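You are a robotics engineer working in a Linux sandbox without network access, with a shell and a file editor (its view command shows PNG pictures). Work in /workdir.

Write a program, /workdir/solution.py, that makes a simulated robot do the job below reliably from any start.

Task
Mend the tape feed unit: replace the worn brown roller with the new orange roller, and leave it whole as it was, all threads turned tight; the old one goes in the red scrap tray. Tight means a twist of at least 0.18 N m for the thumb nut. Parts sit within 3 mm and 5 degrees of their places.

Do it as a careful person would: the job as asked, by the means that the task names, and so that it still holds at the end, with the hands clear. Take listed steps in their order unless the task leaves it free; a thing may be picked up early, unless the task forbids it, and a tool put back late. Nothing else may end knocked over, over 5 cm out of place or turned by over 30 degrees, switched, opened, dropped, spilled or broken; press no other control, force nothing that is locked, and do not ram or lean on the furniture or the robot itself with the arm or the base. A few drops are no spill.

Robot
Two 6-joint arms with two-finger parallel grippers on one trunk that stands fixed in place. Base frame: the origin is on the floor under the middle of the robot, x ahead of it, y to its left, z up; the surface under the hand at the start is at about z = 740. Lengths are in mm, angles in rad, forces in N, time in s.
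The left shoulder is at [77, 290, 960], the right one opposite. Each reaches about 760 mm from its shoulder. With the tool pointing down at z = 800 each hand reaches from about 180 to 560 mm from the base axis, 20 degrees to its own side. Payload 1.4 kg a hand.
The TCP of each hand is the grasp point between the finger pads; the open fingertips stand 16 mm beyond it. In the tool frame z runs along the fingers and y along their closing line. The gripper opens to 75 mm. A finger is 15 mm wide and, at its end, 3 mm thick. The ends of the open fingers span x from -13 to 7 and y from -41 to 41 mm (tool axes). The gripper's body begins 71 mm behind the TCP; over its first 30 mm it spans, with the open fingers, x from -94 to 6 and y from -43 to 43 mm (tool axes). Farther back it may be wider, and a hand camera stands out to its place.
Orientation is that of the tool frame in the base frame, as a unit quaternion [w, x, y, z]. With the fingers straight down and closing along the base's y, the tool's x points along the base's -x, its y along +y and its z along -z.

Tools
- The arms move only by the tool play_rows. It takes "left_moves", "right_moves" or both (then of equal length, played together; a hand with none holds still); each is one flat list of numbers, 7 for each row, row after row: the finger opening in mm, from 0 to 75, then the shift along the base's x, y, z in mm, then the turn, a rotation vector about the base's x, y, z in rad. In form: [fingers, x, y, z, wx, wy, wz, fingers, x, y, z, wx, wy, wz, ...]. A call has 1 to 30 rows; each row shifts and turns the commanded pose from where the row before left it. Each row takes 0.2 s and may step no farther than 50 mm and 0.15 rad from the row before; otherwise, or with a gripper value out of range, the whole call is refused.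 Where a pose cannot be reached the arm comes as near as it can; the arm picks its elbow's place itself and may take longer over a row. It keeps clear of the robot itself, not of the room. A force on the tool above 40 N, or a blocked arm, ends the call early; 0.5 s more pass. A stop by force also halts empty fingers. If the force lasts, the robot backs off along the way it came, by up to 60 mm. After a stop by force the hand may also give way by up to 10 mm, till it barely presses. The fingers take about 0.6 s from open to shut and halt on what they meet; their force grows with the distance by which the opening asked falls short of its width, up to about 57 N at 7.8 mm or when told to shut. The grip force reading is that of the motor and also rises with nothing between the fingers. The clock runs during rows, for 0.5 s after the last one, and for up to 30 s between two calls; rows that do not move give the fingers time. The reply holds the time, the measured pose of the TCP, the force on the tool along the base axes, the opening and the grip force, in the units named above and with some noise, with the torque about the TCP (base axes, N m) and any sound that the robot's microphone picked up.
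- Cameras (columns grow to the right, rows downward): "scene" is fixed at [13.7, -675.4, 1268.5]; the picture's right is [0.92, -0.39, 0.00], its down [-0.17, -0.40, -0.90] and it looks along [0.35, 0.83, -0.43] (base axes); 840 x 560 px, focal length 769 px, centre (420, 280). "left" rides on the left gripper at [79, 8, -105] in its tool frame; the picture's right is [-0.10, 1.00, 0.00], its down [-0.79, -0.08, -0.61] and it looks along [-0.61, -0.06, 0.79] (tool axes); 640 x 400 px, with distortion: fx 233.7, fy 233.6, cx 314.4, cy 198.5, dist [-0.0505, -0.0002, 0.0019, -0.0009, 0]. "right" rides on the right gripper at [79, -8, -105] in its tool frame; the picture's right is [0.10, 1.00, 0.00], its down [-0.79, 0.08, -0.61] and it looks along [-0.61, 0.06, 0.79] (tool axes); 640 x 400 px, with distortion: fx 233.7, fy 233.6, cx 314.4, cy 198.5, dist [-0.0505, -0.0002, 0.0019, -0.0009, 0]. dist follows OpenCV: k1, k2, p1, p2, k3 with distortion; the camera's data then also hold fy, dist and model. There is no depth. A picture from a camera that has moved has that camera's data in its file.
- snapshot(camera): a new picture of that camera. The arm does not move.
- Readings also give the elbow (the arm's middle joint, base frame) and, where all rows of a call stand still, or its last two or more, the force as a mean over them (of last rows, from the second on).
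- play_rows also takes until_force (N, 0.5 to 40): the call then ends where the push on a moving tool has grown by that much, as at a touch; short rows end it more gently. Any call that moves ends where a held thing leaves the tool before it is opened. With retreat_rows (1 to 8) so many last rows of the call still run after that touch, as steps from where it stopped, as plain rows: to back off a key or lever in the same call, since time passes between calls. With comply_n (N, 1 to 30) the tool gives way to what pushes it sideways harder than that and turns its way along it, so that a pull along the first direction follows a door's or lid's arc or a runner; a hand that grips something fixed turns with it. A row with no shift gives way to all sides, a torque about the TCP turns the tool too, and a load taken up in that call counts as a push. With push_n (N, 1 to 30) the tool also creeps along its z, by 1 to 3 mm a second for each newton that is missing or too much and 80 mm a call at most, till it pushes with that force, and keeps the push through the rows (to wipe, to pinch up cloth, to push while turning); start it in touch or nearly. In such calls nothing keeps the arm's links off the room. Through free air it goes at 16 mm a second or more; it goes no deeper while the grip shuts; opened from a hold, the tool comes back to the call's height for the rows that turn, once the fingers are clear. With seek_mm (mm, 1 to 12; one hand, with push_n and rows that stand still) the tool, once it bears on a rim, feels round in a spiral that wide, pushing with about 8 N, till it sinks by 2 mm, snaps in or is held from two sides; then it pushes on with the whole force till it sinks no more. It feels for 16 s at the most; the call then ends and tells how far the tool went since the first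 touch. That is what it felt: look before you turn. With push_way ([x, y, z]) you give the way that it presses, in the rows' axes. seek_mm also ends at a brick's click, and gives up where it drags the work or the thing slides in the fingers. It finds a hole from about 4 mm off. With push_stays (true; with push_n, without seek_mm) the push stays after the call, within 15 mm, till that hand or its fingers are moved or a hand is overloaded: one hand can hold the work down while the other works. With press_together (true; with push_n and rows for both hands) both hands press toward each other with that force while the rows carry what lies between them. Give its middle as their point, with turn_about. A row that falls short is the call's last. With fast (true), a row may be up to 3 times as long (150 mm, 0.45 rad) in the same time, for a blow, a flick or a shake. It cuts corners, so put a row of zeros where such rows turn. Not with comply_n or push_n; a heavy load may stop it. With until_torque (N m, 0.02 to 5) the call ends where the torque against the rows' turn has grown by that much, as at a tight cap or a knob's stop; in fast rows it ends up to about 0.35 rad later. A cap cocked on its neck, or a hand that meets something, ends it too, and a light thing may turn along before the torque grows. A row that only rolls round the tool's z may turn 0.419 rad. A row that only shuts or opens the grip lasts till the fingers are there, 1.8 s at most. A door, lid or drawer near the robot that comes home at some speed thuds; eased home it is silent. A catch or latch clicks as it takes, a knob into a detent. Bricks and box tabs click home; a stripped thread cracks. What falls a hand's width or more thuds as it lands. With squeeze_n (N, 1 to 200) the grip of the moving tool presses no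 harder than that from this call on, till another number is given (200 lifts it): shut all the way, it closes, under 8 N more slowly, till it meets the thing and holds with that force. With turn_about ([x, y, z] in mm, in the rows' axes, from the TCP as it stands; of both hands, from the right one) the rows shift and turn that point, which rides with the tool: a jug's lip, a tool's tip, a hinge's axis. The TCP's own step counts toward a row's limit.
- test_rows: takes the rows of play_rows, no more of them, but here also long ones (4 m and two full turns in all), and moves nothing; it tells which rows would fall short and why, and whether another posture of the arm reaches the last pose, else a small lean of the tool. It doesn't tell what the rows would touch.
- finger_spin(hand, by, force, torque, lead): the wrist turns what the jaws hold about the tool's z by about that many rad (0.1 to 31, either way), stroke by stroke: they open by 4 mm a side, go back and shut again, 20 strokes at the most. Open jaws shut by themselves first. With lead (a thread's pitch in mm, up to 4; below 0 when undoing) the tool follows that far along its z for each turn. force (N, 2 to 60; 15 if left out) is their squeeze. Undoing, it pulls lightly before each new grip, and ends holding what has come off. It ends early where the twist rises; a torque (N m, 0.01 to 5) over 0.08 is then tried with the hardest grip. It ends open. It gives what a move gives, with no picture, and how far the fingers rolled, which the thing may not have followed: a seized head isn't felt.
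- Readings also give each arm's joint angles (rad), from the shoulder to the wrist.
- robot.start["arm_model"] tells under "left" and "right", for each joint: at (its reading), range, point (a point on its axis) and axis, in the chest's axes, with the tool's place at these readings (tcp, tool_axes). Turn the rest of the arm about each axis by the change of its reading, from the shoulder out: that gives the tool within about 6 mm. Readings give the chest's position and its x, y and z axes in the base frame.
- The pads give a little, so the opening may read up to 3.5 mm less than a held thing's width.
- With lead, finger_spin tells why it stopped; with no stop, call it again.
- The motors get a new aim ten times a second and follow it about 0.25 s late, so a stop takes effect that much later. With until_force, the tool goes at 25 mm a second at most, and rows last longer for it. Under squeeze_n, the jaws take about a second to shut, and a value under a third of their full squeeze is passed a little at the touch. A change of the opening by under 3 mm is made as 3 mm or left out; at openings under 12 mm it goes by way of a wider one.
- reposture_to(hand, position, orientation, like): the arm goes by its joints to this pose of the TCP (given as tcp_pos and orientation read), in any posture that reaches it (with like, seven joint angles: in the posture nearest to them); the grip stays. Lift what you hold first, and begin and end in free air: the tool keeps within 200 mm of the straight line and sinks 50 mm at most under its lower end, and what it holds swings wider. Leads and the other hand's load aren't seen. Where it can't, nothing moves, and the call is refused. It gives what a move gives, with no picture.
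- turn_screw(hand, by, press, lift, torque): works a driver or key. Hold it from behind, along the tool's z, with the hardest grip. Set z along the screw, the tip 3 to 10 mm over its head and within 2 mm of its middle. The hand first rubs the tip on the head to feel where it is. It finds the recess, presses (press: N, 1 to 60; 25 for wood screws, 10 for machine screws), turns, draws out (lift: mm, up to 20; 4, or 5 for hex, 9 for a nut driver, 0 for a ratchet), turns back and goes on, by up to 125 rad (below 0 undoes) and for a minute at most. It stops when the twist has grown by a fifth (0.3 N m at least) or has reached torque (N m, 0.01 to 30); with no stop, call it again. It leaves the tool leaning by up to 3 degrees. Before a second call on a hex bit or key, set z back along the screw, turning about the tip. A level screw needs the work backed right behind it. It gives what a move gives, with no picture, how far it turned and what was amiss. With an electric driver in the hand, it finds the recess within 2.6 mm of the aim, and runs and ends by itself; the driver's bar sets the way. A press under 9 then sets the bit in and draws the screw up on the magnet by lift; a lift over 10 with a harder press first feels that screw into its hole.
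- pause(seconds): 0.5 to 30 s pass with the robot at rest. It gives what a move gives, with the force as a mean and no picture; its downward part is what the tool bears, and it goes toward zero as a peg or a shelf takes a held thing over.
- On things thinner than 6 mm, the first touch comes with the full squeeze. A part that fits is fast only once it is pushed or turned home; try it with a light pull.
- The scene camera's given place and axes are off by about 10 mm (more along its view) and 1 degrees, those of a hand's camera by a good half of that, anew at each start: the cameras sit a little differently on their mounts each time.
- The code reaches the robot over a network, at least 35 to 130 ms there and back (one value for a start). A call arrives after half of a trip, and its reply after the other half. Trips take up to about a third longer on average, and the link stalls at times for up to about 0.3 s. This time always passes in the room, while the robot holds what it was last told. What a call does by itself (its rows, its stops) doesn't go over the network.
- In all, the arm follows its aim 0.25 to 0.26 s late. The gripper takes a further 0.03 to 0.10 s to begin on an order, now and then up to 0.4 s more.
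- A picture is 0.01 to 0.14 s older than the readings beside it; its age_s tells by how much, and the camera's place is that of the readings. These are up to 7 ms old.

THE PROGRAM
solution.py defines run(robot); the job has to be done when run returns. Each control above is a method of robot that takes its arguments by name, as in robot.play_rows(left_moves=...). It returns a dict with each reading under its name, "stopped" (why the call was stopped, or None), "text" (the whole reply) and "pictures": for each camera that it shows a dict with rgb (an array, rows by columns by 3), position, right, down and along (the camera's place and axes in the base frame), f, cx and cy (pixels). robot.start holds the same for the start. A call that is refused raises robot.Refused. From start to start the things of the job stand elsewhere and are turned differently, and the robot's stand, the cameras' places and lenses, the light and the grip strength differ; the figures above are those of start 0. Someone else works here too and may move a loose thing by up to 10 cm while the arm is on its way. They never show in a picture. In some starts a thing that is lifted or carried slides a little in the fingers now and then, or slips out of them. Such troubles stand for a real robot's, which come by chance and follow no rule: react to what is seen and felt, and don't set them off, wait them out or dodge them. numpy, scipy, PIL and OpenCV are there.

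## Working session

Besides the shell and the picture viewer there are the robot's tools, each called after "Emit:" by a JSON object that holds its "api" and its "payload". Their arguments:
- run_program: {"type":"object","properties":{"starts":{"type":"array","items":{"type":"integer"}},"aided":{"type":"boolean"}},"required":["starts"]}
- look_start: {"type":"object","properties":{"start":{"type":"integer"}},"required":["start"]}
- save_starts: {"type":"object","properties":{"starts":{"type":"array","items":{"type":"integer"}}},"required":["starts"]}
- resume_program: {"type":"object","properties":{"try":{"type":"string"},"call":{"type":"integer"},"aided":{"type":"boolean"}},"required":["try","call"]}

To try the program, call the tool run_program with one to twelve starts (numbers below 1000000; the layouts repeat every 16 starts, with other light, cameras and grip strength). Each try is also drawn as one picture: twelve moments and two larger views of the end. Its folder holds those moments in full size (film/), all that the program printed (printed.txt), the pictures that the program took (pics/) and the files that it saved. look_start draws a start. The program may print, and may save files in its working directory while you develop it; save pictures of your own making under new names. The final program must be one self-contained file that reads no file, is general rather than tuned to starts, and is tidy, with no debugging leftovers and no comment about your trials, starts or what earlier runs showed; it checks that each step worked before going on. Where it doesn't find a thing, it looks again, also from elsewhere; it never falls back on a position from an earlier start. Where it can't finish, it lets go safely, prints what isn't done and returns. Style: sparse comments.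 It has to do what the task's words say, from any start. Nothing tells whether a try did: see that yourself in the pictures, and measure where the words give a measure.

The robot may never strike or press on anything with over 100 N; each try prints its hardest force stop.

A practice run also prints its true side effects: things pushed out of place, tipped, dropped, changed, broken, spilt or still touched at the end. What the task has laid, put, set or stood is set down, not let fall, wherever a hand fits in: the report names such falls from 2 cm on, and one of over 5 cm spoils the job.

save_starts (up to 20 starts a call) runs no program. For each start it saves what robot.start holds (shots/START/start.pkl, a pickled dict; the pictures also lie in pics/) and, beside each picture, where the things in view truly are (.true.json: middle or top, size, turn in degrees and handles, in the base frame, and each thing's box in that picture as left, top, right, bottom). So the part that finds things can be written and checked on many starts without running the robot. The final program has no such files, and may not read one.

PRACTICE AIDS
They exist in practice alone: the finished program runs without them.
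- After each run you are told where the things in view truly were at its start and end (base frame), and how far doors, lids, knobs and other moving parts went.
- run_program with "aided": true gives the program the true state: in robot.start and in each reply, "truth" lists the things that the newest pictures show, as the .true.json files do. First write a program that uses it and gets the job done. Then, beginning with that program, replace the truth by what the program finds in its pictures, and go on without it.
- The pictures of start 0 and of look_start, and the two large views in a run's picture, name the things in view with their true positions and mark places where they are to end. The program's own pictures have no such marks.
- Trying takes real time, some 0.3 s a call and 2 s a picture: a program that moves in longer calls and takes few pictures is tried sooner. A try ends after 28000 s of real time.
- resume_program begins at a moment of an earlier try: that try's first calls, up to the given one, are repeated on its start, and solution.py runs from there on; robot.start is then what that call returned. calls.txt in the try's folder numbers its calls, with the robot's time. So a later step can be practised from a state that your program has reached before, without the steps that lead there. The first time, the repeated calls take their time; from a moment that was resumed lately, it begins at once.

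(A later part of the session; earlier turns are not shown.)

```bash
cd /workdir; grep -n "Trying\|Done\|spot" runs/043_start151/details.txt | cut -c1-260 | sed -n 1,70p
```

```text
3:     spot scrap tray True unit 0.96(0.92)/0.94 unit 0.96(0.93)/0.94 tray 1.00(0.93)/1.00 [ 49.5 300.2 -41.5] err [-0.5  0.7 -1. ] tilt 0/0
4:     spot orange roller True roll 1.00(0.97)/1.00 [ -46.4 -308.1  -39.5] err [ 0.6 -0.6  0.5] tilt 0/0
11:Done: find the unit, the new roller and the tray.
55:     spot thumb nut True nut 1.00(0.97)/1.00 [-102.5  -49.1  -40.5] err [-0.5  0.4 -0.5] tilt 0/0
56:Done: take the first thumb nut off.
102:     spot thumb nut True nut 1.00(0.98)/1.00 [-106.6   44.1  -40.5] err [ 0.4  0.6 -0.5] tilt 0/0
103:Done: take the second thumb nut off.
112:Trying again: the bridge slipped out of the fingers.
117:     spot bridge True  [ 0.   0.  29.6] err [ 0.   0.5 -0.4] tilt 0/0
138:     spot bridge True [16] brid 1.00(0.96)/0.90 brid 1.00(0.96)/0.90 brid 1.00(0.96)/1.00 [-88.4 179.1 -42.1] err [ 3.6 -0.4 -2.1] tilt 0/0
139:Done: take the bridge off.
142:Done: tell which roller is the worn one.
153:     spot scrap tray True tray 1.00(0.96)/0.83 [ 58.4 304.8 -40.7] err [ 8.4  5.3 -0.2] tilt 0/0
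164:     spot scrap tray True tray 0.98(0.93)/1.00 [ 59.8 304.9 -40.5] err [8.8 5.4 0. ] tilt 0/0
165:Done: put the worn roller in the scrap tray.
169:     spot orange roller True [13] roll 1.00(0.92)/1.00 roll 0.51(0.49)/1.00 roll 0.41(0.39)/1.00 [ -50.5 -321.8  -40.3] err [ -3.5 -14.3  -0.3] tilt 0/0
172:     spot orange roller True [13] roll 1.00(0.93)/1.00 roll 0.59(0.57)/1.00 roll 0.58(0.57)/1.00 [ -49.5 -318.   -43. ] err [ -2.5 -10.5  -3. ] tilt 0/0
204:Done: put the orange roller on.
208:     spot bridge True [16] brid 1.00(0.96)/1.00 brid 1.00(0.96)/0.96 brid 1.00(0.95)/0.96 [-89.4 178.1 -40.7] err [ 2.6 -1.4 -0.7] tilt 0/0
211:     spot bridge True [16] brid 1.00(0.96)/1.00 brid 1.00(0.96)/1.00 brid 1.00(0.96)/1.00 [-92.6 178.2 -40.2] err [-0.6 -1.3 -0.2] tilt 0/0
220:Trying again: the bridge has slid in the fingers.
234:     spot bridge True [16] brid 1.00(0.96)/1.00 brid 1.00(0.96)/0.91 brid 1.00(0.95)/0.91 [-87.4 177.6 -42.1] err [ 3.6 -0.9 -2.1] tilt 0/0
237:     spot bridge True [16] brid 1.00(0.96)/0.91 brid 1.00(0.96)/1.00 brid 1.00(0.96)/0.91 [-87.2 178.2 -42.2] err [ 3.8 -0.3 -2.2] tilt 0/0
240:     spot bridge True [16] brid 1.00(0.96)/1.00 brid 1.00(0.96)/1.00 brid 1.00(0.95)/1.00 [-90.2 178.9 -42. ] err [ 0.8  0.4 -2. ] tilt 0/0
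269:Done: put the bridge back.
273:     spot thumb nut True nut 1.00(0.99)/1.00 [-102.5  -49.3  -40.1] err [-0.5  0.2 -0.1] tilt 0/0
276:     spot thumb nut True nut 1.00(1.00)/1.00 [-102.7  -49.7  -40.1] err [-0.7 -0.2 -0.1] tilt 0/0
338:Done: screw the first thumb nut tight.
342:     spot thumb nut True [26] nut 0.99(0.91)/1.00 nut 0.76(0.75)/1.00 nut 0.74(0.73)/1.00 [-107.7   42.3  -41.1] err [-0.7 -1.2 -1.1] tilt 0/0
345:     spot thumb nut True [29] nut 0.98(0.95)/0.82 nut 1.00(0.95)/0.29 nut 0.60(0.58)/0.92 [-56.6   4.  -40.4] err [-0.6  1.5 -0.4] tilt 0/0
346:Trying again: no hand gets at the thumb nut.
348:Trying again: no hand gets at the thumb nut.
350:Trying again: no hand gets at the thumb nut.
352:Trying again: no hand gets at the thumb nut.
354:Trying again: no hand gets at the thumb nut.
356:Trying again: no hand gets at the thumb nut.
358:Trying again: no hand gets at the thumb nut.
360:Trying again: no hand gets at the thumb nut.
```

```bash
cd /workdir; grep -n "Trying\|Done" runs/043_start155/details.txt | cut -c1-200; n=$(grep -n "not on its stud" runs/043_start155/details.txt | head -1 | cut -d: -f1); sed -n "$((n-32)),$((n+22))p" runs/043_start155/details.txt | cut -c1-300
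```

```text
11:Done: find the unit, the new roller and the tray.
56:Done: take the first thumb nut off.
104:Done: take the second thumb nut off.
126:Done: take the bridge off.
129:Done: tell which roller is the worn one.
152:Done: put the worn roller in the scrap tray.
193:Done: put the orange roller on.
216:Trying again: the bridge has slid in the fingers.
263:Done: put the bridge back.
296:Trying again: the thumb nut is not on its stud.
311:Trying again: the thumb nut is not on its stud.
326:Trying again: the thumb nut is not on its stud.
341:Trying again: the thumb nut is not on its stud.
356:Trying again: the thumb nut is not on its stud.
371:Trying again: the thumb nut is not on its stud.
386:Trying again: the thumb nut is not on its stud.
401:Trying again: the thumb nut is not on its stud.
#235 337.4 l move<travel pad [302.9 377.2 971. ] yaw 0 F [-3.  -1.9 -2. ] tq 0.07 g 40.6  
#236 341.1 r move<travel pad [272.6 -81.  864.9] yaw 90 F [-2.6 -2.9 -0.4] tq -0.03 g 39.9  
#237 look find<close_in<pick unit 0.96(0.91)/0.95 sighted True shift [ 1.8  0.5 -0.2] [ 3.3  0.9 -2.8]
     spot thumb nut True nut 1.00(0.98)/1.00 [-103.9  -48.1  -40.9] err [-0.9  1.4 -0.9] tilt 0/0
#238 342.5 r move<travel pad [275.  -80.1 780.8] yaw 90 F [-1.1  0.7  1.9] tq -0.04 g 39.9  
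#239 look close_in<pick<fetch unit 0.75(0.72)/0.76 sighted True shift [0.9 1.  0.3] [ 2.   0.4 -2.9]
     spot thumb nut True nut 0.99(0.99)/1.00 [-105.8  -49.7  -39.8] err [-2.8 -0.2  0.2] tilt 0/0
#240 343.8 r move<close_in pad [271.8 -81.5 762.7] yaw 90 F [-0.3  0.1  2.6] tq -0.03 g 39.9  
#241 345.0 r move<close_in pad [270.9 -81.2 754.8] yaw 90 F [0.  0.3 1.7] tq -0.04 g 39.9  
#242 346.2 r shut<pick pad [271.  -80.2 753.9] yaw 90 F [-1.5 -2.4  3.8] tq 0.0 g 24.4  
#243 348.1 r move<pick pad [272.  -79.6 863.7] yaw 90 F [ 3.1  3.9 -2.2] tq 0.01 g 24.4  
#244 350.3 r move<travel pad [377.  -92.6 865.4] yaw 140 F [-2.6 -2.1 -0.1] tq -0.06 g 24.4  
#245 look look_at_unit<offers<screw_on nut 0.94(0.93)/0.61 unit 0.96(0.88)/0.96 sighted True shift [ 6.  -1.6  1.2] [ 3.8  0.1 -3.5] grasp [-1.8 -0.1  1.7] [ 0.9 -2.1  2.1] load [  4.1 -58.2  72.2] 47.4 err [-0.7  0.8  1.1] tilt 4/2
#246 352.5 r move<line_up pad [376.  -93.6 844.8] yaw 141 F [-5.7 -3.4 -0.5] tq -0.03 g 24.4  
#247 look look_at_unit<line_up<offers nut 1.00(1.00)/0.61 unit 0.98(0.96)/1.00 sighted True shift [ 6.1 -3.3  0.9] [ 3.9 -0.1 -3.8] grasp [-1.7  0.   2.2] [ 0.9 -0.4  2.1] load [ -2.2 -63.4  49.8] 48.1 err [-1.4  1.2  0.8] tilt 2/4
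#248 354.1 r move<line_up pad [378.3 -92.7 845.9] yaw 140 F [-0.5 -0.7  1.3] tq 0.01 g 24.4  
#249 look look_at_unit<line_up<offers nut 0.96(0.96)/0.61 unit 0.98(0.96)/1.00 sighted True shift [ 6.  -2.6  0.6] [ 3.8 -0.2 -3.7] grasp [-1.6  0.1  2. ] [ 0.8 -0.2  2.1] load [ -0.7 -60.7  51.3] 47.8 err [-0.8  0.9  0.3] tilt 1/3
#250 355.1 r sink<screw_on pad [378.4 -92.7 842.8] yaw 140 F [-0.8  0.2  1.3] tq 0.0 g 24.4  
#251 355.9 r sink<screw_on pad [378.3 -92.7 839.8] yaw 140 F [-1.2 -0.2  1.2] tq 0.01 g 24.4  
#252 356.7 r sink<screw_on pad [378.4 -92.9 838.6] yaw 140 F [2.4 1.4 6.3] tq 0.01 g 24.4  
#253 357.5 r sink<screw_on pad [378.4 -93.1 837.9] yaw 140 F [ 3.8  1.6 13.2] tq 0.02 g 24.4  
#254 358.3 r sink<screw_on pad [378.5 -92.6 838.5] yaw 140 F [-5.8 -2.8  4.3] tq 0.04 g 24.4  
#255 360.7 r screw_on pad [376.4 -92.9 838.1] yaw -75 F [-4.8 -3.6 11.2] tq 0.04 g 24.4  
#256 362.8 r pull<comes_free pad [376.4 -93.1 839.8] yaw -75 F [ 4.   2.7 -2.3] tq 0.02 g 24.4 stopped in row 7 (right hand): the force on the tool changed by as much as was asked; the commanded pose now l 
#257 363.8 r release<screw_on pad [376.4 -91.5 840.2] yaw -75 F [ 3.9  3.2 -0.7] tq 0.07 g 39.6  
#258 364.8 r move<screw_on pad [376.6 -90.2 865.2] yaw -75 F [ 0.2  0.9 -2.7] tq 0.05 g 39.6  
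#259 371.2 r move<travel pad [377.4 -91.4 866.7] yaw 139 F [-5.  -3.3 -0.6] tq -0.05 g 39.6  
#260 look look_at_unit<reach_in<run_down unit 0.99(0.99)/0.97 sighted True shift [ 6.5 -2.   0.6] [ 3.9  0.1 -3.8]
#261 372.1 r move<reach_in pad [376.8 -92.6 858.7] yaw 140 F [0.2 0.9 1.8] tq -0.05 g 39.6  
#262 look look_at_unit<reach_in<run_down unit 0.98(0.97)/0.96 sighted True shift [ 6.2 -2.   0.8] [ 3.8  0.2 -3.6]
#263 373.4 r move<reach_in pad [376.  -92.3 838. ] yaw 140 F [-0.5  0.3  2. ] tq -0.03 g 39.6  
     lift None nut 0.58(0.56)/1.00 
Trying again: the thumb nut is not on its stud.
#264 374.4 r move<recover pad [375.8 -91.9 862.5] yaw 140 F [-0.4 -0.7 -2.6] tq -0.02 g 39.6  
#265 look find<recover unit 0.95(0.94)/0.96 sighted True shift [ 7.2 -2.9  0.2] [ 3.9  0.1 -3.9]
     lift None nut 0.59(0.58)/1.00 
     spot thumb nut False [110] nut 0.57(0.54)/1.00 nut 0.56(0.52)/1.00 nut 0.54(0.52)/0.89  
#266 381.9 r move<travel pad [378.7 -93.3 919.8] yaw 1 F [5.2 2.7 1. ] tq 0.04 g 39.6  
#267 look find<recover unit 1.00(0.93)/1.00 sighted True shift [ 1.  -2.6 -0.8] [ 4.7 -0.5 -2.3]
     lift 4.17 nut 0.84(0.83)/1.00 err [ 0.   0.5 -0.8] tilt 0/0
     spot thumb nut True  [  0.  -62.   42.2] err [ 0.   0.5 -0.8] tilt 0/0
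#268 386.8 r move<travel pad [377.6 -92.6 865.3] yaw 140 F [2.5 2.3 0.6] tq -0.04 g 39.6  
#269 look look_at_unit<reach_in<run_down unit 0.98(0.92)/0.95 sighted True shift [ 5.7 -1.5  0.6] [ 3.8 -0.  -3.6]
#270 387.7 r move<reach_in pad [377.2 -94.5 855.8] yaw 140 F [5.2 3.1 0.3] tq -0.07 g 39.6  
#271 look look_at_unit<reach_in<run_down unit 0.99(0.97)/0.95 sighted True shift [ 6.6 -1.9  0.6] [ 3.7  0.1 -3.7]
#272 389.1 r move<reach_in pad [377.5 -93.4 837.6] yaw 140 F [ 0.1 -1.8  1.7] tq -0.03 g 39.6  
     lift None nut 0.55(0.53)/1.00 
Trying again: the thumb nut is not on its stud.
#273 390.1 r move<recover pad [377.7 -93.4 863.5] yaw 140 F [-1.2 -1.4 -1.5] tq 0.01 g 39.6  
#274 look find<recover unit 0.99(0.98)/0.96 sighted True shift [ 6.9 -3.   0.3] [ 3.8 -0.  -3.9]
     lift None nut 0.59(0.58)/1.00 
     spot thumb nut False [110] nut 0.62(0.58)/1.00 nut 0.57(0.56)/0.90 nut 0.57(0.53)/1.00  
#275 397.5 r move<travel pad [377.4 -92.7 920.2] yaw 0 F [ 2.1  1.  -1.1] tq 0.01 g 39.6  
#276 look find<recover unit 1.00(0.93)/1.00 sighted True shift [ 1.6 -3.4 -1. ] [ 4.8 -0.4 -2.3]
     lift 4.25 nut 0.84(0.83)/1.00 err [ 0.   0.5 -0.7] tilt 0/0
```

```bash
cd /workdir; sed -n 196,566p dev/main.py
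```

```text
# Things

class Thing:
    """Its frame lies in the middle of its underside, with y along its length."""
    tilts, profile, tints = (0,), None, None

    def __init__(self, name):
        self.name, self.round, self.middle = name, self.width == self.length, self.height / 2 * UP
        self.hull = np.vstack([circle(r, z)[0] for r, z in self.profile]) if self.round else self.corners()
        self.pose, self.seat, self.entry = None, None, None
        self.mounted = self.lost = self.missed = False

    def loose_outlines(self):
        return [self.outline]

    def box(self):
        half = np.array([self.width, self.length, 0]) / 2
        return self.pose, -half, half + self.height * UP

    def corners(self):
        return grid([-self.width / 2, self.width / 2], [-self.length / 2, self.length / 2], [0, self.height])

    def footing(self):
        """The point under its middle that is as low as its lowest."""
        return np.r_[apply(self.pose, self.middle)[:2], apply(self.pose, self.hull)[:, 2].min()]

    def stands(self):
        return self.pose[2, 2] > 0.998

    def resting(self, R):
        """Its pose, turned by R, on a footing at the origin."""
        return pose((*-(R @ self.middle)[:2], -(self.hull @ R[2]).min()), R)

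    def ways_to_rest(self):
        return [self.resting(turn(yaw * UP) @ turn([0, np.radians(tilt), 0]))
                for tilt in self.tilts for yaw in (np.arange(12) * np.pi / 6 if tilt % 180 else [0])]

    def has_tint(self, view, T):
        low, high = self.tints
        tint = view.tint(T, circle(*self.tint_ring)[0])
        return np.all((tint > low) & (tint < high))

    def stamp(self, yaw, margin):
        reach = np.ceil((np.hypot(self.width, self.length) / 2 + 15) / CELL)
        axis = np.arange(-reach, reach + 1) * CELL
        X = grid(axis, axis, [0]) @ turn(yaw * UP)
        if self.round:
            inside = np.linalg.norm(X, axis=1) < self.width / 2 + margin
        else:
            inside = (abs(X[:, 0]) < self.width / 2 + margin) & (abs(X[:, 1]) < self.length / 2 + margin)
        return inside.reshape(len(axis), -1).astype(np.float32)


class Unit(Thing):
    """Its frame lies on top of the plate, and the red arrow points along -x."""
    width, length, height, layer = 100, 170, 0, 'white'

    def outline(self, eye):
        arrow = join([line((*ARROW[i], 0), (*ARROW[(i + 1) % 7], 0), n, 0.25 if n > 1 else 0.5)
                      for i, n in enumerate([1, 4, 1, 4, 4, 1, 4])])
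        X, D = block(eye, 44, 84.65, -40, -40)
        keep = (abs(X[:, 1]) > 62) & (abs(X[:, 0]) > 14)
        feet = [(X[keep], D[keep])]
        for y in (-96.85, 96.85):
            X, D = block(eye - [0, y, 0], 12.05, 10, -40, -36.4, 6)
            X[:, 1] += y
            keep = (abs(X[:, 1]) > 87) & ~behind(eye, X, (-47, -84, -40), (47, 84, 0))
            feet.append((X[keep], D[keep]))
        X, D = join(feet)
        keep = ~behind(eye, X, (-52, -87, -7), (52, 87, 1))
        screws = [circle(1.55, 2.3, at, 6) for at in grid([-35.95, 35.95], [-72.9, 72.9])]
        pieces = dict(white=block(eye, 50.1, 84.85, -6, 0), red=arrow, dark=join(screws + [(X[keep], D[keep])]))
        fittings = [((-15, -77, 29), (15, 77, 40)), ((-17, -33, 0), (17, 33, 30))]
        for y in (-STUD, STUD):
            fittings += [((-14, y - 14, 38), (14, y + 14, 60)), ((-8, y - 8, 0), (8, y + 8, 30))]
        outline = []
        for layer, (X, D) in pieces.items():
            shown = ~np.any([behind(eye, X, *box) for box in fittings], 0)
            outline.append((layer, X[shown], D[shown]))
        return outline


class Tray(Thing):
    width, length, height, layer = 110, 130, 35, 'red'
    tints, tint_ring = [(0.3, -0.15), (1.5, 0.17)], (42, 5)

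    def outline(self, eye):
        return [('red', *block(eye, 55, 65, 35, 35, 15, 0.15))]


class Part(Thing):
    """A thing that is handled. A grasp is its pose in the tool's frame."""
    reversible, leans, offsets = True, np.radians([-45, -30, -15, 0, 15, 35]), [(0, 0)]
    aims = (0, -1.5, 1.5, 0, -3, 3)

    def __init__(self, name, tints=None):
        super().__init__(name)
        self.tints, self.opening = tints or self.tints, self.width + 15
        self.grasp = inv(hand_pose(self.grip * UP, np.pi / 2))

    def on_edge(self):
        return not self.round and self.pose[2, 2] < 0.5

    def span(self, grasp):
        return self.height if abs(grasp[1, 2]) > 0.8 else self.width

    def upright_lean(self, grasp):
        """The lean of the hand that would stand it up."""
        axis = -grasp[:3, 2] if self.reversible and grasp[2, 2] > 0 else grasp[:3, 2]
        return None if abs(axis[1]) > 0.6 else np.arctan2(axis[0], -axis[2])

    def grip_pose(self, yaw, lean, along=0.0, across=0.0):
        """The tool's pose for a grip, at the nearest yaw that suits the way it lies."""
        if not self.round:
            side = np.copysign(1, wrap(yaw - yaw_of(self.pose)))
            return self.pose @ hand_pose(np.array([side * across, side * along, self.grip]), side * np.pi / 2, lean)
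        if self.stands():
            return hand_pose(apply(self.pose, self.grip * UP), yaw, lean)
        if self.pose[2, 2] > -0.99:
            yaw += wrap(4 * (np.arctan2(self.pose[1, 2], self.pose[0, 2]) - yaw)) / 4
        return hand_pose(np.maximum(apply(self.pose, self.middle), self.footing() + 11 * UP), yaw, lean)


class Bridge(Part):
    width, length, height, layer, grip, squeeze = 26, 150, 8, 'white', 6, 40
    tints, tint_ring = [(-0.3, -0.25), (0.35, 0.32)], (10, 8)
    leans, offsets = np.radians([-25, -15, 0]), grid([0, -25, 25, -38, 38, -48, 48, -58, 58], [0, -4, 4])

    def outline(self, eye):
        X, D = circle(12.6, 8, n=36)
        X[:, 1] += 61.7 * np.sign(X[:, 1].round(6))
        sides = [line((12.6, -STUD, 8), (12.6, STUD, 8), 25), line((-12.6, STUD, 8), (-12.6, -STUD, 8), 25)]
        return [('pale', *join([(X, D), *sides, self.holes(eye)[0][1:]]))]

    def holes(self, eye):
        holes = [circle(r, 8, (0, side * y), 12, -1) for r, y in ((3.65, STUD), (4.5, AXLE)) for side in (-1, 1)]
        return [('pale', *join(holes))]


class BridgeOnEdge(Thing):
    width, length, height, layer = 8, 140, 26, 'white'

    def outline(self, eye):
        return [('pale', *join([line((x, -15 * x, 26), (x, 15 * x, 26), 25) for x in (-4, 4)]))]


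class Roller(Part):
    width, length, height, layer, grip, squeeze = 31, 31, 22, 'tawny', 11, 30
    tilts, profile, tint_ring = (0, 90), [(15.75, 0), (15.75, 22)], (12, 20)

    def outline(self, eye, layer='warm'):
        return [(layer, *join([drum(eye, 15.75, 1.5, 20.6), face(eye, 8, 22, 24, -1)]))]

    def loose_outlines(self):
        return [self.outline, lambda eye: self.outline(eye, 'tawny')]


class Nut(Part):
    width, length, height, layer, grip, squeeze = 25, 25, 16, 'brass', 12.5, 40
    tilts, profile, reversible = (0, 45, 90, 180), [(7, 0), (12.5, 5.4), (12.5, 16)], False
    tints, tint_ring = [(-0.8, 0.12), (0.6, 3)], (11, 7)
    aims = (-1.3, -3, 0, -4.5, -2, 1.5)  # against the white bridge it looks smaller, hence farther, than it is

    def outline(self, eye):
        return [('yellow', *drum(eye, 12.45, 5.4, 15.8)), ('dark', *face(eye, 3.2, 16, 16))]

    def whole_outline(self, eye):
        """On the table the nut mirrors the green, and stands out only by its lack of blue."""
        head, collar = (12.55, 5.4, 15.8), (7, 0, 5.4)
        shape = join([clear_of(eye, drum(eye, *head), *collar), clear_of(eye, drum(eye, *collar, 36), *head)])
        return [('brass', *shape), ('dark', *face(eye, 3.1, 16, 32))]

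    def loose_outlines(self):
        return [self.whole_outline]


# Vision

class Fit:
    """Seen is the share of the outline that shows, match the share of that on an edge, main that of its first layer."""

    def __init__(self, pose, match=0.0, main=0.0, seen=0.0, strain=0.0):
        self.pose, self.match, self.main, self.seen, self.merit = pose, match, main, seen, match - 0.01 * strain


class View:
    """One picture. Poses are in the camera's frame, except where place (the camera's own pose) is used."""

    def __init__(self, picture, gains=(1, 1, 1)):
        self.picture, self.place = picture, None
        self.sighted = self.load_seen = False
        r, g, b = np.moveaxis(picture['rgb'].astype(np.float32), 2, 0)
        self.layers = dict(white=0.7 * r + 0.3 * b, pale=2 * r - 1.2 * g, dark=-(r + 2 * g + b) / 4, red=r - g,
                           warm=r - b, yellow=(r + g) / 2 - b,
                           brass=150 * (np.maximum(r, g) - b) / (np.maximum(r, g) + 15))
        self.rgb = np.minimum(picture['rgb'] * gains, 255 * min(gains)).astype(np.float32)
        r, g, b = np.moveaxis(self.rgb, 2, 0)
        self.layers['tawny'] = 60 * np.arcsinh(np.minimum(r - g, 2.5 * (g - b) - 0.6 * (r - g)) / 40)
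        self.hidden = np.zeros(r.shape, np.uint8)

    def project(self, X):
        p = self.picture
        x, y = np.moveaxis(np.clip(X[..., :2] / np.maximum(X[..., 2:], 1e-3), -4, 4), -1, 0)
        k1, k2, p1, p2, k3 = p.get('dist', np.zeros(5))
        r2 = np.minimum(x * x + y * y, 4.2)
        k = 1 + r2 * (k1 + r2 * (k2 + r2 * k3))
        return np.stack([p['f'] * (x * k + 2 * p1 * x * y + p2 * (r2 + 2 * x * x)) + p['cx'],
                         p.get('fy', p['f']) * (y * k + p1 * (r2 + 2 * y * y) + 2 * p2 * x * y) + p['cy']], -1)

    def cover(self, mask, X, hull=True):
        u = np.round(self.project(X)).astype(np.int32)
        u = cv2.convexHull(u) if hull else u
        cv2.fillPoly(mask, [u], 1)
        cv2.polylines(mask, [u], True, 1, 5)
        return mask

    def hide_hand(self, tool, opening):
        finger = np.vstack([(7, 31, -72), (7, 31, -57), (6.5, 27, -53), FINGER, (-85, 0, -60), (-40, 0, -72)])
        for side in (1, -1):
            self.cover(self.hidden, apply(tool, (finger + [0, opening / 2, 0]) * [1, side, 1]), hull=False)
        half = max(opening / 2 + 31, 47)
        self.cover(self.hidden, apply(tool, grid([7], [-half, half], [-57, -110])))

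    @staticmethod
    def pixel(image, u):
        i = np.clip(np.round(u).astype(int), 0, [image.shape[1] - 1, image.shape[0] - 1])
        return image[i[..., 1], i[..., 0]]

    def shown(self, u, mask):
        return (u > 4).all(-1) & (u < np.array(mask.shape[::-1]) - 5).all(-1) & (self.pixel(mask, u) == 0)

    def normals(self, T, X, D):
        u = self.project(apply(T, X))
        t = self.project(apply(T, X + 0.2 * D)) - u
        t /= np.linalg.norm(t, axis=1)[:, None] + 1e-9
        return u, np.c_[-t[:, 1], t[:, 0]]

    def edges(self, layer, u, n, reach):
        """The steepest fall of the layer along each normal."""
        d = np.arange(-reach - 2, reach + 2.01, 0.25)
        P, t = u[:, None] + d[:, None] * n[:, None], np.c_[n[:, 1], -n[:, 0]][:, None]
        profile = sum(cv2.remap(self.layers[layer], (P + k * t).astype(np.float32), None, cv2.INTER_LINEAR,
                                borderMode=cv2.BORDER_REPLICATE) for k in (-1, 0, 1)) / 3
        fall, d = -4 * gaussian_filter1d(profile, 2.5, axis=1, order=1)[:, 7:-7], d[7:-7]
        peak = (fall[:, 1:-1] >= fall[:, :-2]) & (fall[:, 1:-1] > fall[:, 2:])
        merit = np.where(peak, (fall * np.exp(-0.5 * (d / reach) ** 2))[:, 1:-1], -1)
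        i = merit.argmax(1) + 1
        a, b, c = (fall[np.arange(len(u)), i + k] for k in (-1, 0, 1))
        offset = d[i] + 0.125 * np.clip((a - c) / np.minimum(a - 2 * b + c, -1e-6), -1, 1) + BLOOM.get(layer, 0)
        return u + offset[:, None] * n, (merit.max(1) > 0) & (b > 5)

    def best_shift(self, outline, T, shifts, mask):
        score = np.zeros(len(shifts))
        for layer, X, D in outline(inv(T)[:3, 3]):
            slope = np.stack(np.gradient(cv2.GaussianBlur(self.layers[layer], (0, 0), 2))[::-1], -1)
            u = self.project(apply(T, X) + shifts[:, None])
            fall = -(self.pixel(slope, u) * self.normals(T, X, D)[1]).sum(-1)
            score += (np.clip(fall, -4, 8) * self.shown(u, mask)).sum(1)
        return shifts[score.argmax()]

    def fit(self, outline, A, B, spread, shifts=None, reaches=(5, 3, 2, 2), mask=None, swell=0.2, within=0.8):
        """Fits A @ step @ B to the picture. Spread is the expected size of the step; shifts are tried first."""
        mask = self.hidden if mask is None else mask
        spread, x = np.r_[spread, swell], np.zeros(7)
        if shifts is not None:
            x[:3] = self.best_shift(outline, A @ B, shifts @ A[:3, :3].T, mask) @ A[:3, :3] / spread[:3]

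        def place(x):
            return A @ pose(x[:3] * spread[:3], turn(x[3:6] * spread[3:6])) @ B

        def miss(x):
            return ((self.project(apply(place(x), X)) - edge) * normal).sum(1) + first * x[6] * swell

        for reach in reaches:
            T, found, shown = place(x), [], []
            for k, (layer, X, D) in enumerate(piece for piece in outline(inv(T)[:3, 3]) if len(piece[1])):
                u, normal = self.normals(T, X, D)
                edge, ok = self.edges(layer, u, normal, reach)
                shown.append(self.shown(u, mask))
                ok &= shown[-1]
                found.append((X[ok], edge[ok], normal[ok], np.full(ok.sum(), k == 0)))
            X, edge, normal, first = (np.concatenate(column) for column in zip(*found))
            if len(X) < 12:
                return Fit(T)
            for _ in range(4):
                r = miss(x)
                J = np.array([(miss(x + 1e-3 * d) - r) * 1e3 for d in np.eye(7)]).T
                w = min(6, 16 / reach) / (1 + (5 * r / reach) ** 2)
                x = x - np.linalg.solve(J.T @ (w[:, None] * J) + np.eye(7), J.T @ (w * r) + x)
        hit, all_shown = abs(miss(x)) < within, np.concatenate(shown)
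        return Fit(place(x), hit.sum() / all_shown.sum(), hit[first].sum() / max(shown[0].sum(), 1), all_shown.mean(),
                   x[:6] @ x[:6] + min(x[6] ** 2, 4))

    def from_above(self, z, mask):
        """The picture laid onto the cells at height z: pixels, and which of them show."""
        u = self.project(apply(inv(self.place), np.dstack([CELLS, np.full(CELLS.shape[:2], z)])))
        return u, self.shown(u, mask)

    def dark_spots(self):
        """For each pixel, how much darker it is than all of a ring round it."""
        depths = []
        for r in (4, 6, 9, 13):
            image = cv2.GaussianBlur(self.layers['pale'], (0, 0), r / 4)
            ring = cv2.circle(np.zeros((2 * r + 1, 2 * r + 1), np.uint8), (r, r), r, 1)
            depths.append(cv2.erode(image, ring) - image)
        return cv2.GaussianBlur(np.maximum(np.max(depths, 0), 0), (0, 0), 1) * (self.hidden == 0)

    def rows_of_holes(self, near, count=4):
        """Poses of the bridge's top for which three dark spots in a line, or better four, would be its holes."""
        depth, p = self.dark_spots(), self.picture
        rows, columns = np.nonzero((depth == cv2.dilate(depth, np.ones((7, 7)))) & (depth > 8))
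        u = np.c_[columns, rows][np.argsort(-depth[rows, columns])[:40]].astype(float)
        if len(u) < 3:
            return []
        lens = np.array([[p['f'], 0, p['cx']], [0, p.get('fy', p['f']), p['cy']], [0, 0, 1]])
        rays = np.c_[cv2.undistortPoints(u[:, None], lens, np.array(p.get('dist', np.zeros(5))))[:, 0], np.ones(len(u))]
        trios = np.array(list(permutations(range(len(u)), 3)))
        a, b, c = rays[trios].swapaxes(0, 1)
        normal = np.cross(a, c)
        outer = a * (np.cross(b, c) * normal).sum(1, keepdims=True) / (2 * AXLE)
        inner = c * (np.cross(a, b) * normal).sum(1, keepdims=True) / (STUD - AXLE)
        span = np.linalg.norm(inner - outer, axis=1, keepdims=True) + 1e-12
        along = (inner - outer) / span
        middle = inner * (STUD + AXLE) / span - AXLE * along
        score = self.pixel(depth, u)[trios].min(1)
        score += self.pixel(cv2.dilate(depth, np.ones((7, 7))), self.project(middle + STUD * along))
        middle, along = apply(self.place, middle), along @ self.place[:3, :3].T
        fair = (abs((b * normal).sum(1)) * p['f'] < 2.5 * np.linalg.norm(normal, axis=1)) & (abs(along[:, 2]) < 0.6)
        fair &= (outer[:, 2] > 0) & (inner[:, 2] > 0) & (abs(middle[:, 2] - PLATE - 15) < 65)
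        fair &= np.linalg.norm(middle[:, :2] - near[:2, 3], axis=1) < 240  # the leaflet shows a bridge too
        return [pose(middle[i], turn(np.arctan2(-along[i, 0], along[i, 1]) * UP) @ turn([np.arcsin(along[i, 2]), 0, 0]))
                for i in np.flatnonzero(fair)[np.argsort(-score[fair])[:count]]]

    def green(self, u):
        r, g, b = np.moveaxis(self.pixel(cv2.GaussianBlur(self.rgb, (0, 0), 1.5), u), -1, 0)
        return (g - r > 0.12 * g + 3) & (g > b)

    def tint(self, T, X):
        """Redness and yellowness at those of the points that show."""
        u = self.project(apply(T, X))
        u = u[self.shown(u, self.hidden)]
        if len(u) < len(X) / 3:
            return np.full(2, np.nan)
        r, g, b = np.median(self.pixel(self.rgb, u), 0)
        return np.array([r - g, g - b]) / np.clip(r, 30, 190)

    def blobs(self, thing, z, mask, on_green, count=6):
        """Poses at height z where a patch of the thing's size stands out in the thing's colour."""
        u, shown = self.from_above(z, mask)
        shown = shown.astype(np.float32)
        image, green = self.pixel(self.layers[thing.layer], u) * shown, self.green(u) * shown
        yaws = [0.0] if thing.round else np.radians(np.arange(-90, 90, 7.5))
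        scores = []
        for yaw in yaws:
            core, rim = thing.stamp(yaw, 0), thing.stamp(yaw, 14) - thing.stamp(yaw, 3)
            in_core, core_shown = (cv2.filter2D(a, -1, core / core.sum()) for a in (image, shown))
            in_rim, rim_green, rim_shown = (cv2.filter2D(a, -1, rim / rim.sum()) for a in (image, green, shown))
            fair = (core_shown > 0.45) & (rim_shown > 0.3) & (rim_green >= on_green * rim_shown)
            scores.append(fair * (in_core / (core_shown + 0.05) - in_rim / (rim_shown + 0.05)))
        score, best = np.max(scores, 0), np.argmax(scores, 0)
        for _ in range(count):
            i = np.unravel_index(score.argmax(), score.shape)
            if score[i] < 15:
                return
            yield upright((*CELLS[i], z), yaws[best[i]])
            score[np.linalg.norm(CELLS - CELLS[i], axis=2) < 0.8 * thing.width] = 0


# The robot
```

```bash
cd /workdir; sed -n 816,1088p dev/main.py
```

```text
    # Seeing

    def look(self, hand):
        """Takes a picture, and sets the hand's pose and the place of its load right by it."""
        picture = hand.picture()
        if hand.tool is None and not hand.calibrate(View(picture)):
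            return None
        view = View(picture, hand.gains)
        view.hide_hand(hand.tool, hand.width)
        if hand.holding:
            self.check_load(hand, view)
            view.cover(view.hidden, apply(hand.tool @ hand.grasp, hand.part.corners()))
        if self.unit.pose is not None and apart(hand.pose(), self.unit.pose) < 175:
            view.sighted = self.sight(hand, view)
        view.place = hand.pose() @ inv(hand.tool)
        return view

    def sight(self, hand, view):
        A, B, across = hand.tool, inv(hand.pose()) @ self.unit.pose, np.arange(-24, 24.1, 2)
        fit = view.fit(self.unit.outline, A, B, [4, 4, 4, 0.015, 0.015, 0.015], reaches=(8, 5, 3, 2, 2), swell=0.3)
        if fit.match < 0.88 and hand.pose()[2, 3] > PLATE + 30:
            again = view.fit(self.unit.outline, A, B, [10, 10, 10, 0.06, 0.06, 0.06],
                             grid(across, across, [-10, 0, 10]), (10, 10, 8, 5, 3, 2, 2), swell=0.3)
            fit = again if again.match > max(fit.match, 0.8) else fit
        if fit.match < (0.62 if fit.main > 0.88 else 0.72) or fit.seen < 0.35:
            return False
        hand.correct(self.unit.pose @ inv(fit.pose) @ hand.tool)
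        return True

    def check_load(self, hand, view):
        A, B = hand.tool @ pose(hand.grasp[:3, 3]), pose(R=hand.grasp[:3, :3])
        spread = [4, 0.5, 4, 0.01, 0.05, 0.01]
        fit = view.fit(hand.part.outline, A, B, spread)
        if fit.match < 0.85:
            again = view.fit(hand.part.outline, A, B, spread, grid(np.arange(-15, 15.1), [0], [-6, -3, 0, 3, 6, 9]))
            fit = max(fit, again, key=lambda f: f.match)
        view.load_seen = fit.match > 0.72 and fit.seen > 0.3
        if view.load_seen:
            hand.grasp = inv(hand.tool) @ fit.pose

    def look_at_unit(self, hand):
        view = self.look(hand)
        if not view.sighted:
            raise Setback('the unit does not show clearly')
        return view

    def spot_unit(self, hand, view):
        near, arrow = np.arange(-9, 9.1, 1.5), line((-26, 0, 0), (-41, 0, 0), 7)[0]
        half_turn = upright((0, 0, 0), np.pi)
        for guess in view.blobs(self.unit, PLATE, view.hidden, 0.25, 3):
            T, spread = inv(view.place) @ guess, [15, 15, 20, 0.06, 0.06, 0.08]
            T = view.fit(self.unit.outline, T, np.eye(4), spread, grid(near, near, [0]), (8, 8, 5, 3)).pose
            for side in (T, T @ half_turn):
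                if not view.tint(side, arrow)[0] > 0.25:
                    continue
                fit = view.fit(self.unit.outline, side, np.eye(4), spread)
                if fit.match > 0.85 and fit.seen > 0.5:
                    if self.unit.pose is None:
                        self.lay_out(hand.reading, inv(fit.pose) @ hand.tool)
                    hand.correct(self.unit.pose @ inv(fit.pose) @ hand.tool)
                    view.place = hand.pose() @ inv(hand.tool)
                    return True
        return False

    def lay_out(self, reading, tool_on_unit):
        yaw = wrap(yaw_of(reading) - yaw_of(tool_on_unit))
        yaw = yaw if abs(yaw) > 0.12 else 0.0  # a smaller turn is within the error of the readings
        x, y, _ = apply(reading, WRIST) - turn(yaw * UP) @ apply(tool_on_unit, WRIST)
        self.unit.pose = upright((x, y, PLATE), yaw)
        self.seat(self.bridge, 0, BRIDGE_SEAT, STUD_TOP)
        self.seat(self.worn, AXLE, 0, AXLE_TOP)
        for nut, y in zip(self.nuts, (-STUD, STUD)):
            self.seat(nut, y, NUT_SEAT, STUD_TOP)

    def seat(self, part, y, z, entry):
        part.pose = part.seat = self.unit.pose @ pose((0, y, z))
        part.entry, part.mounted = entry - z, True

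    def unit_boxes(self):
        """The body, the lugs and what stands on the plate."""
        spans = [((-50, -85, -40), (50, 85, 0)), ((-12, -107, -40), (12, 107, -33)), ((-5, -21, 0), (5, 21, AXLE_TOP))]
        for r, top in ((7, BRIDGE_SEAT), (3, STUD_TOP)):
            spans += [((-r, y - r, 0), (r, y + r, top)) for y in (-STUD, STUD)]
        y = -(inv(self.unit.pose) @ self.worn.seat)[1, 3]
        spans.append(((-15, y - 15, 0), (15, y + 15, 29)))
        return [(self.unit.pose, *span) for span in spans] + [part.box() for part in self.parts if part.mounted]

    def masked(self, view, boxes):
        mask = view.hidden.copy()
        for T, low, high in boxes:
            view.cover(mask, apply(inv(view.place) @ T, grid(*zip(low, high))))
        return mask

    def levels(self, thing):
        """The heights at which the thing may lie, each with the boxes that may hide it there and with its support."""
        boxes, above = self.unit_boxes(), [part.box() for part in (self.bridge, *self.nuts) if part.mounted]
        levels = {TABLE: (boxes, None), PLATE: (above, boxes[0])}
        if self.bridge.mounted and thing in self.nuts:
            levels[PLATE + NUT_SEAT] = above[1:], above[0]
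        return levels

    def footings(self, view, thing):
        """Where patches of the thing's colour are, other than its twin."""
        z, eye = 0.6 * thing.height, view.place[:3, 3]
        twins = [apply(part.pose, part.middle) - eye for part in self.parts
                 if type(part) is type(thing) and part is not thing and part.pose is not None and not part.lost]
        for floor, (boxes, support) in self.levels(thing).items():
            if support is None or thing.lost and view.sighted:
                for T in view.blobs(thing, floor + z, self.masked(view, boxes), 0 if support else 0.3):
                    ray = (T[:3, 3] - eye) / np.linalg.norm(T[:3, 3] - eye)
                    least = 18 if view.sighted else 0.09 * np.linalg.norm(T[:3, 3] - eye)
                    if (all(np.linalg.norm(np.cross(ray, twin)) > least for twin in twins)
                            and (support is None or box_gap(T[:3, 3] - (z + 2) * UP, support) < 3)):
                        yield raised(T, -z)

    def fits_at(self, view, thing, footing):
        """Fits of the thing at the footing, each the best of the ways in which it may rest: merit, share seen, pose."""
        X, eye = apply(raised(footing, 3), thing.hull), view.place[:3, 3]
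        boxes = [box for box in self.obstacles([thing])[1:] if not thing.round or between(box, eye, X).any()]
        near = np.arange(-9, 9.1, 1.5) * (1 if thing.round else 1.6)
        spread = [10, 10, 2 if view.sighted else 8, 0.02, 0.02, 0.3]
        for hiding, outline in product([boxes, []] if boxes else [[]], thing.loose_outlines()):
            A, mask, fits = inv(view.place) @ footing, self.masked(view, hiding), []
            for B in thing.ways_to_rest():
                fit = view.fit(outline, A, B, spread, grid(near, near, [0]), mask=mask, swell=0.35, within=1)
                fits.append((fit.merit + 0.04 * (not fits), fit, B))
                if not 0.1 < fits[0][0] < 0.99:
                    break
            merit, fit, B = max(fits, key=lambda entry: entry[0])
            if not thing.has_tint(view, fit.pose):
                return
            yield merit, fit.seen, level(view.place @ fit.pose @ inv(B)) @ B

    def spot_bridge(self, view):
        """It may lie or hang anyhow, and white on white, so it is found by its holes."""
        bridge, fits = self.bridge, []
        top = pose(bridge.height * UP)
        for guess in [bridge.pose @ top, *view.rows_of_holes(bridge.pose)]:
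            for roll in (0, 0.4, -0.4):
                fits.append(view.fit(bridge.outline, inv(view.place) @ guess @ pose(R=turn([0, roll, 0])), inv(top),
                                     [6, 6, 6, 0.08, 0.2, 0.05], swell=0.35, within=1))
        fit = max(fits, key=lambda f: f.merit * (f.seen > 0.45))
        holes = view.fit(bridge.holes, fit.pose, np.eye(4), [0.3] * 3 + [0.002] * 3, reaches=(2,), swell=0.35, within=1)
        if fit.match < 0.6 or fit.seen < 0.45 or holes.match < 0.75 or holes.seen < 0.45:
            return False
        T = view.place @ fit.pose
        ends = apply(inv(bridge.seat) @ T, [(0, -STUD, 0), (0, STUD, 0)])
        bridge.pose, bridge.lost = level(T) if T[2, 2] > 0.995 else T, False
        if abs(abs(ends[:, :2]) - [0, STUD]).max() < 2.5 and abs(ends[:, 2] - 4).max() < 8:
            bridge.pose, bridge.mounted = raised(bridge.seat, ends[:, 2].mean()), True
        return True

    def spot_bridge_on_edge(self, view):
        bridge, rail = self.bridge, BridgeOnEdge('bridge')
        across = grid(np.arange(-4, 4.1), [0], [0])
        for T in view.blobs(rail, TABLE + rail.height, self.masked(view, self.unit_boxes()), 0.6, 2):
            fit = view.fit(rail.outline, inv(view.place) @ raised(T, -rail.height), np.eye(4),
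                           [5, 0.1, 2, 0.01, 0.01, 0.1], across, swell=0.5, within=1)
            if fit.match > 0.85 and fit.seen > 0.7 and apart(T, bridge.pose) < 240:
                bridge.pose, bridge.lost = level(view.place @ fit.pose) @ bridge.resting(turn([0, np.pi / 2, 0])), False
                return True
        return False

    def spot(self, view, thing):
        """Looks for the thing where it was, then elsewhere, the nearest first."""
        if thing is self.bridge:
            return (self.spot_bridge(view) or self.spot_bridge_on_edge(view)
                    or thing.lost and self.spot_at_home(view, thing))
        if thing.lost and self.spot_at_home(view, thing):
            return True
        if thing.pose is not None and not thing.lost:
            x, y, z = thing.footing()
            z = min(self.levels(thing), key=lambda floor: abs(floor - z))
            footing = upright((x, y, z), 0 if thing.round else yaw_of(thing.pose))
            for merit, seen, T in self.fits_at(view, thing, footing):
                same = abs(T[2, 2] - thing.pose[2, 2]) < 0.1 and apart(T, thing.pose) < 8
                if merit > (0.7 if same and seen > 0.5 else 0.8) and seen > (0.22 if same else 0.5):
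                    thing.pose = T
                    return True
        found = []
        for footing in sorted(self.footings(view, thing), key=lambda T: thing.pose is None or apart(T, thing.pose)):
            for merit, seen, T in self.fits_at(view, thing, footing):
                if merit > 0.8 and seen > 0.6 or merit > 0.93 and seen > 0.5:
                    found.append((merit + 0.3 * seen, T))
                    break
            if found and found[-1][0] > 1.15:
                break
        if found:
            thing.pose, thing.lost = max(found, key=lambda entry: entry[0])[1], False
        return bool(found)

    def spot_at_home(self, view, part):
        """Tells whether a lost part has landed on its pin, or in the tray if it is the worn roller."""
        lift = None if part.seat is None or not view.sighted else self.lift_on_pin(view, part)
        if lift is not None:
            part.pose, part.lost, part.mounted = raised(part.seat, lift), False, True
        elif part is self.worn and self.worn_in_tray(view):
            part.pose, part.lost = raised(self.tray.pose, 4), False
        return not part.lost

    def lift_on_pin(self, view, part):
        """How far the part sits above its seat, or None if it isn't on its pin."""
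        fit = view.fit(part.outline, inv(view.place) @ part.seat, np.eye(4), [0.7, 0.7, 8, 0.01, 0.01, 0.01],
                       grid([0], [0], np.arange(-2, part.entry + 1, 0.5)))
        if fit.match > (0.6 if part.round else 0.5) and fit.seen > 0.35 and part.has_tint(view, fit.pose):
            return (inv(part.seat) @ view.place @ fit.pose)[2, 3]
        return None

    def viewpoints(self, hand, around=None):
        poses = []
        if around is not None:
            x = min(around[0, 3], self.unit.pose[0, 3] + 20)
            for dx, dy, yaw in [(0, 0, 0), (30, 0, 1.7), (30, 0, -1.7), (-60, 130, 0), (-60, -130, 0),
                                (60, 0, 1.7), (60, 0, -1.7)]:
                poses.append(hand_pose(np.array([max(x + dx, 240), around[1, 3] + dy, TABLE + 180]), yaw))
        for x, y, yaw in [(310, 130, 0), (300, 380, 0), (240, 200, 0), (400, 150, -1.2), (420, 380, 0), (330, 0, -0.8)]:
            poses.append(hand_pose(np.array([x, y * hand.side, 970]), yaw * hand.side, 0 if x < 320 else LEAN))
        if self.tray.pose is not None:
            poses.append(hand_pose(self.tray.pose[:3, 3] + 140 * UP, -np.pi / 2))
        return [T for T, margin in zip(poses, hand.margin(poses)) if margin > 0.05]

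    def find(self, hand, thing, view=None):
        """Finds the thing, looking from more places if need be."""
        if self.spot(self.look(hand) if view is None else view, thing):
            return
        thing.lost = thing.pose is not None and thing in self.parts
        for seeker in [hand] if hand.holding else [hand, self.other(hand)]:
            self.other(seeker).rest()
            for T in self.viewpoints(seeker, thing.pose):
                seeker.travel(T)
                if self.spot(self.look(seeker), thing):
                    return
        raise Impasse(f'the {thing.name} is nowhere to be seen')

    def look_closer(self, hand, part):
        if not part.mounted and apart(hand.pose(), part.pose) > 60:
            self.other(hand).rest()
            hand.travel(self.viewpoints(hand, part.pose)[0])
            self.spot(self.look(hand), part)

    def map_table(self, view):
        u, shown = view.from_above(TABLE, view.hidden)
        self.table |= shown & view.green(u) & (np.linalg.norm(CELLS - view.place[:2, 3], axis=2) < 450)
        points = np.dstack([CELLS, np.full(self.table.shape, TABLE + 1)])
        disc = cv2.getStructuringElement(cv2.MORPH_ELLIPSE, (21, 21))
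        known = self.table | (box_gap(points, self.unit_boxes()[0]) < 25)
        if self.tray.pose is not None:
            known |= box_gap(points, self.tray.box()) < 25
        known = cv2.morphologyEx(known.astype(np.uint8), cv2.MORPH_CLOSE, disc)
        self.room = CELL * (distance_transform_edt(known) - distance_transform_edt(1 - known))

    def survey(self):
        for hand in self.hands[::-1]:
            for T in self.viewpoints(hand):
                hand.travel(T, 75)
                view = self.look(hand)
                if view and self.spot_unit(hand, view):
                    break
            else:
                raise Setback(f'the {hand.name} camera does not find the unit')
            self.take_stock(view)
            hand.travel(hand.rest_pose, 0)
            self.take_stock(self.look(hand))
        for thing in (self.tray, self.new):
            if thing.pose is None:
                self.find(self.hands[0], thing)

    def take_stock(self, view):
        for thing in (self.tray, self.new):
            if thing.pose is None:
                self.spot(view, thing)
        self.map_table(view)
```

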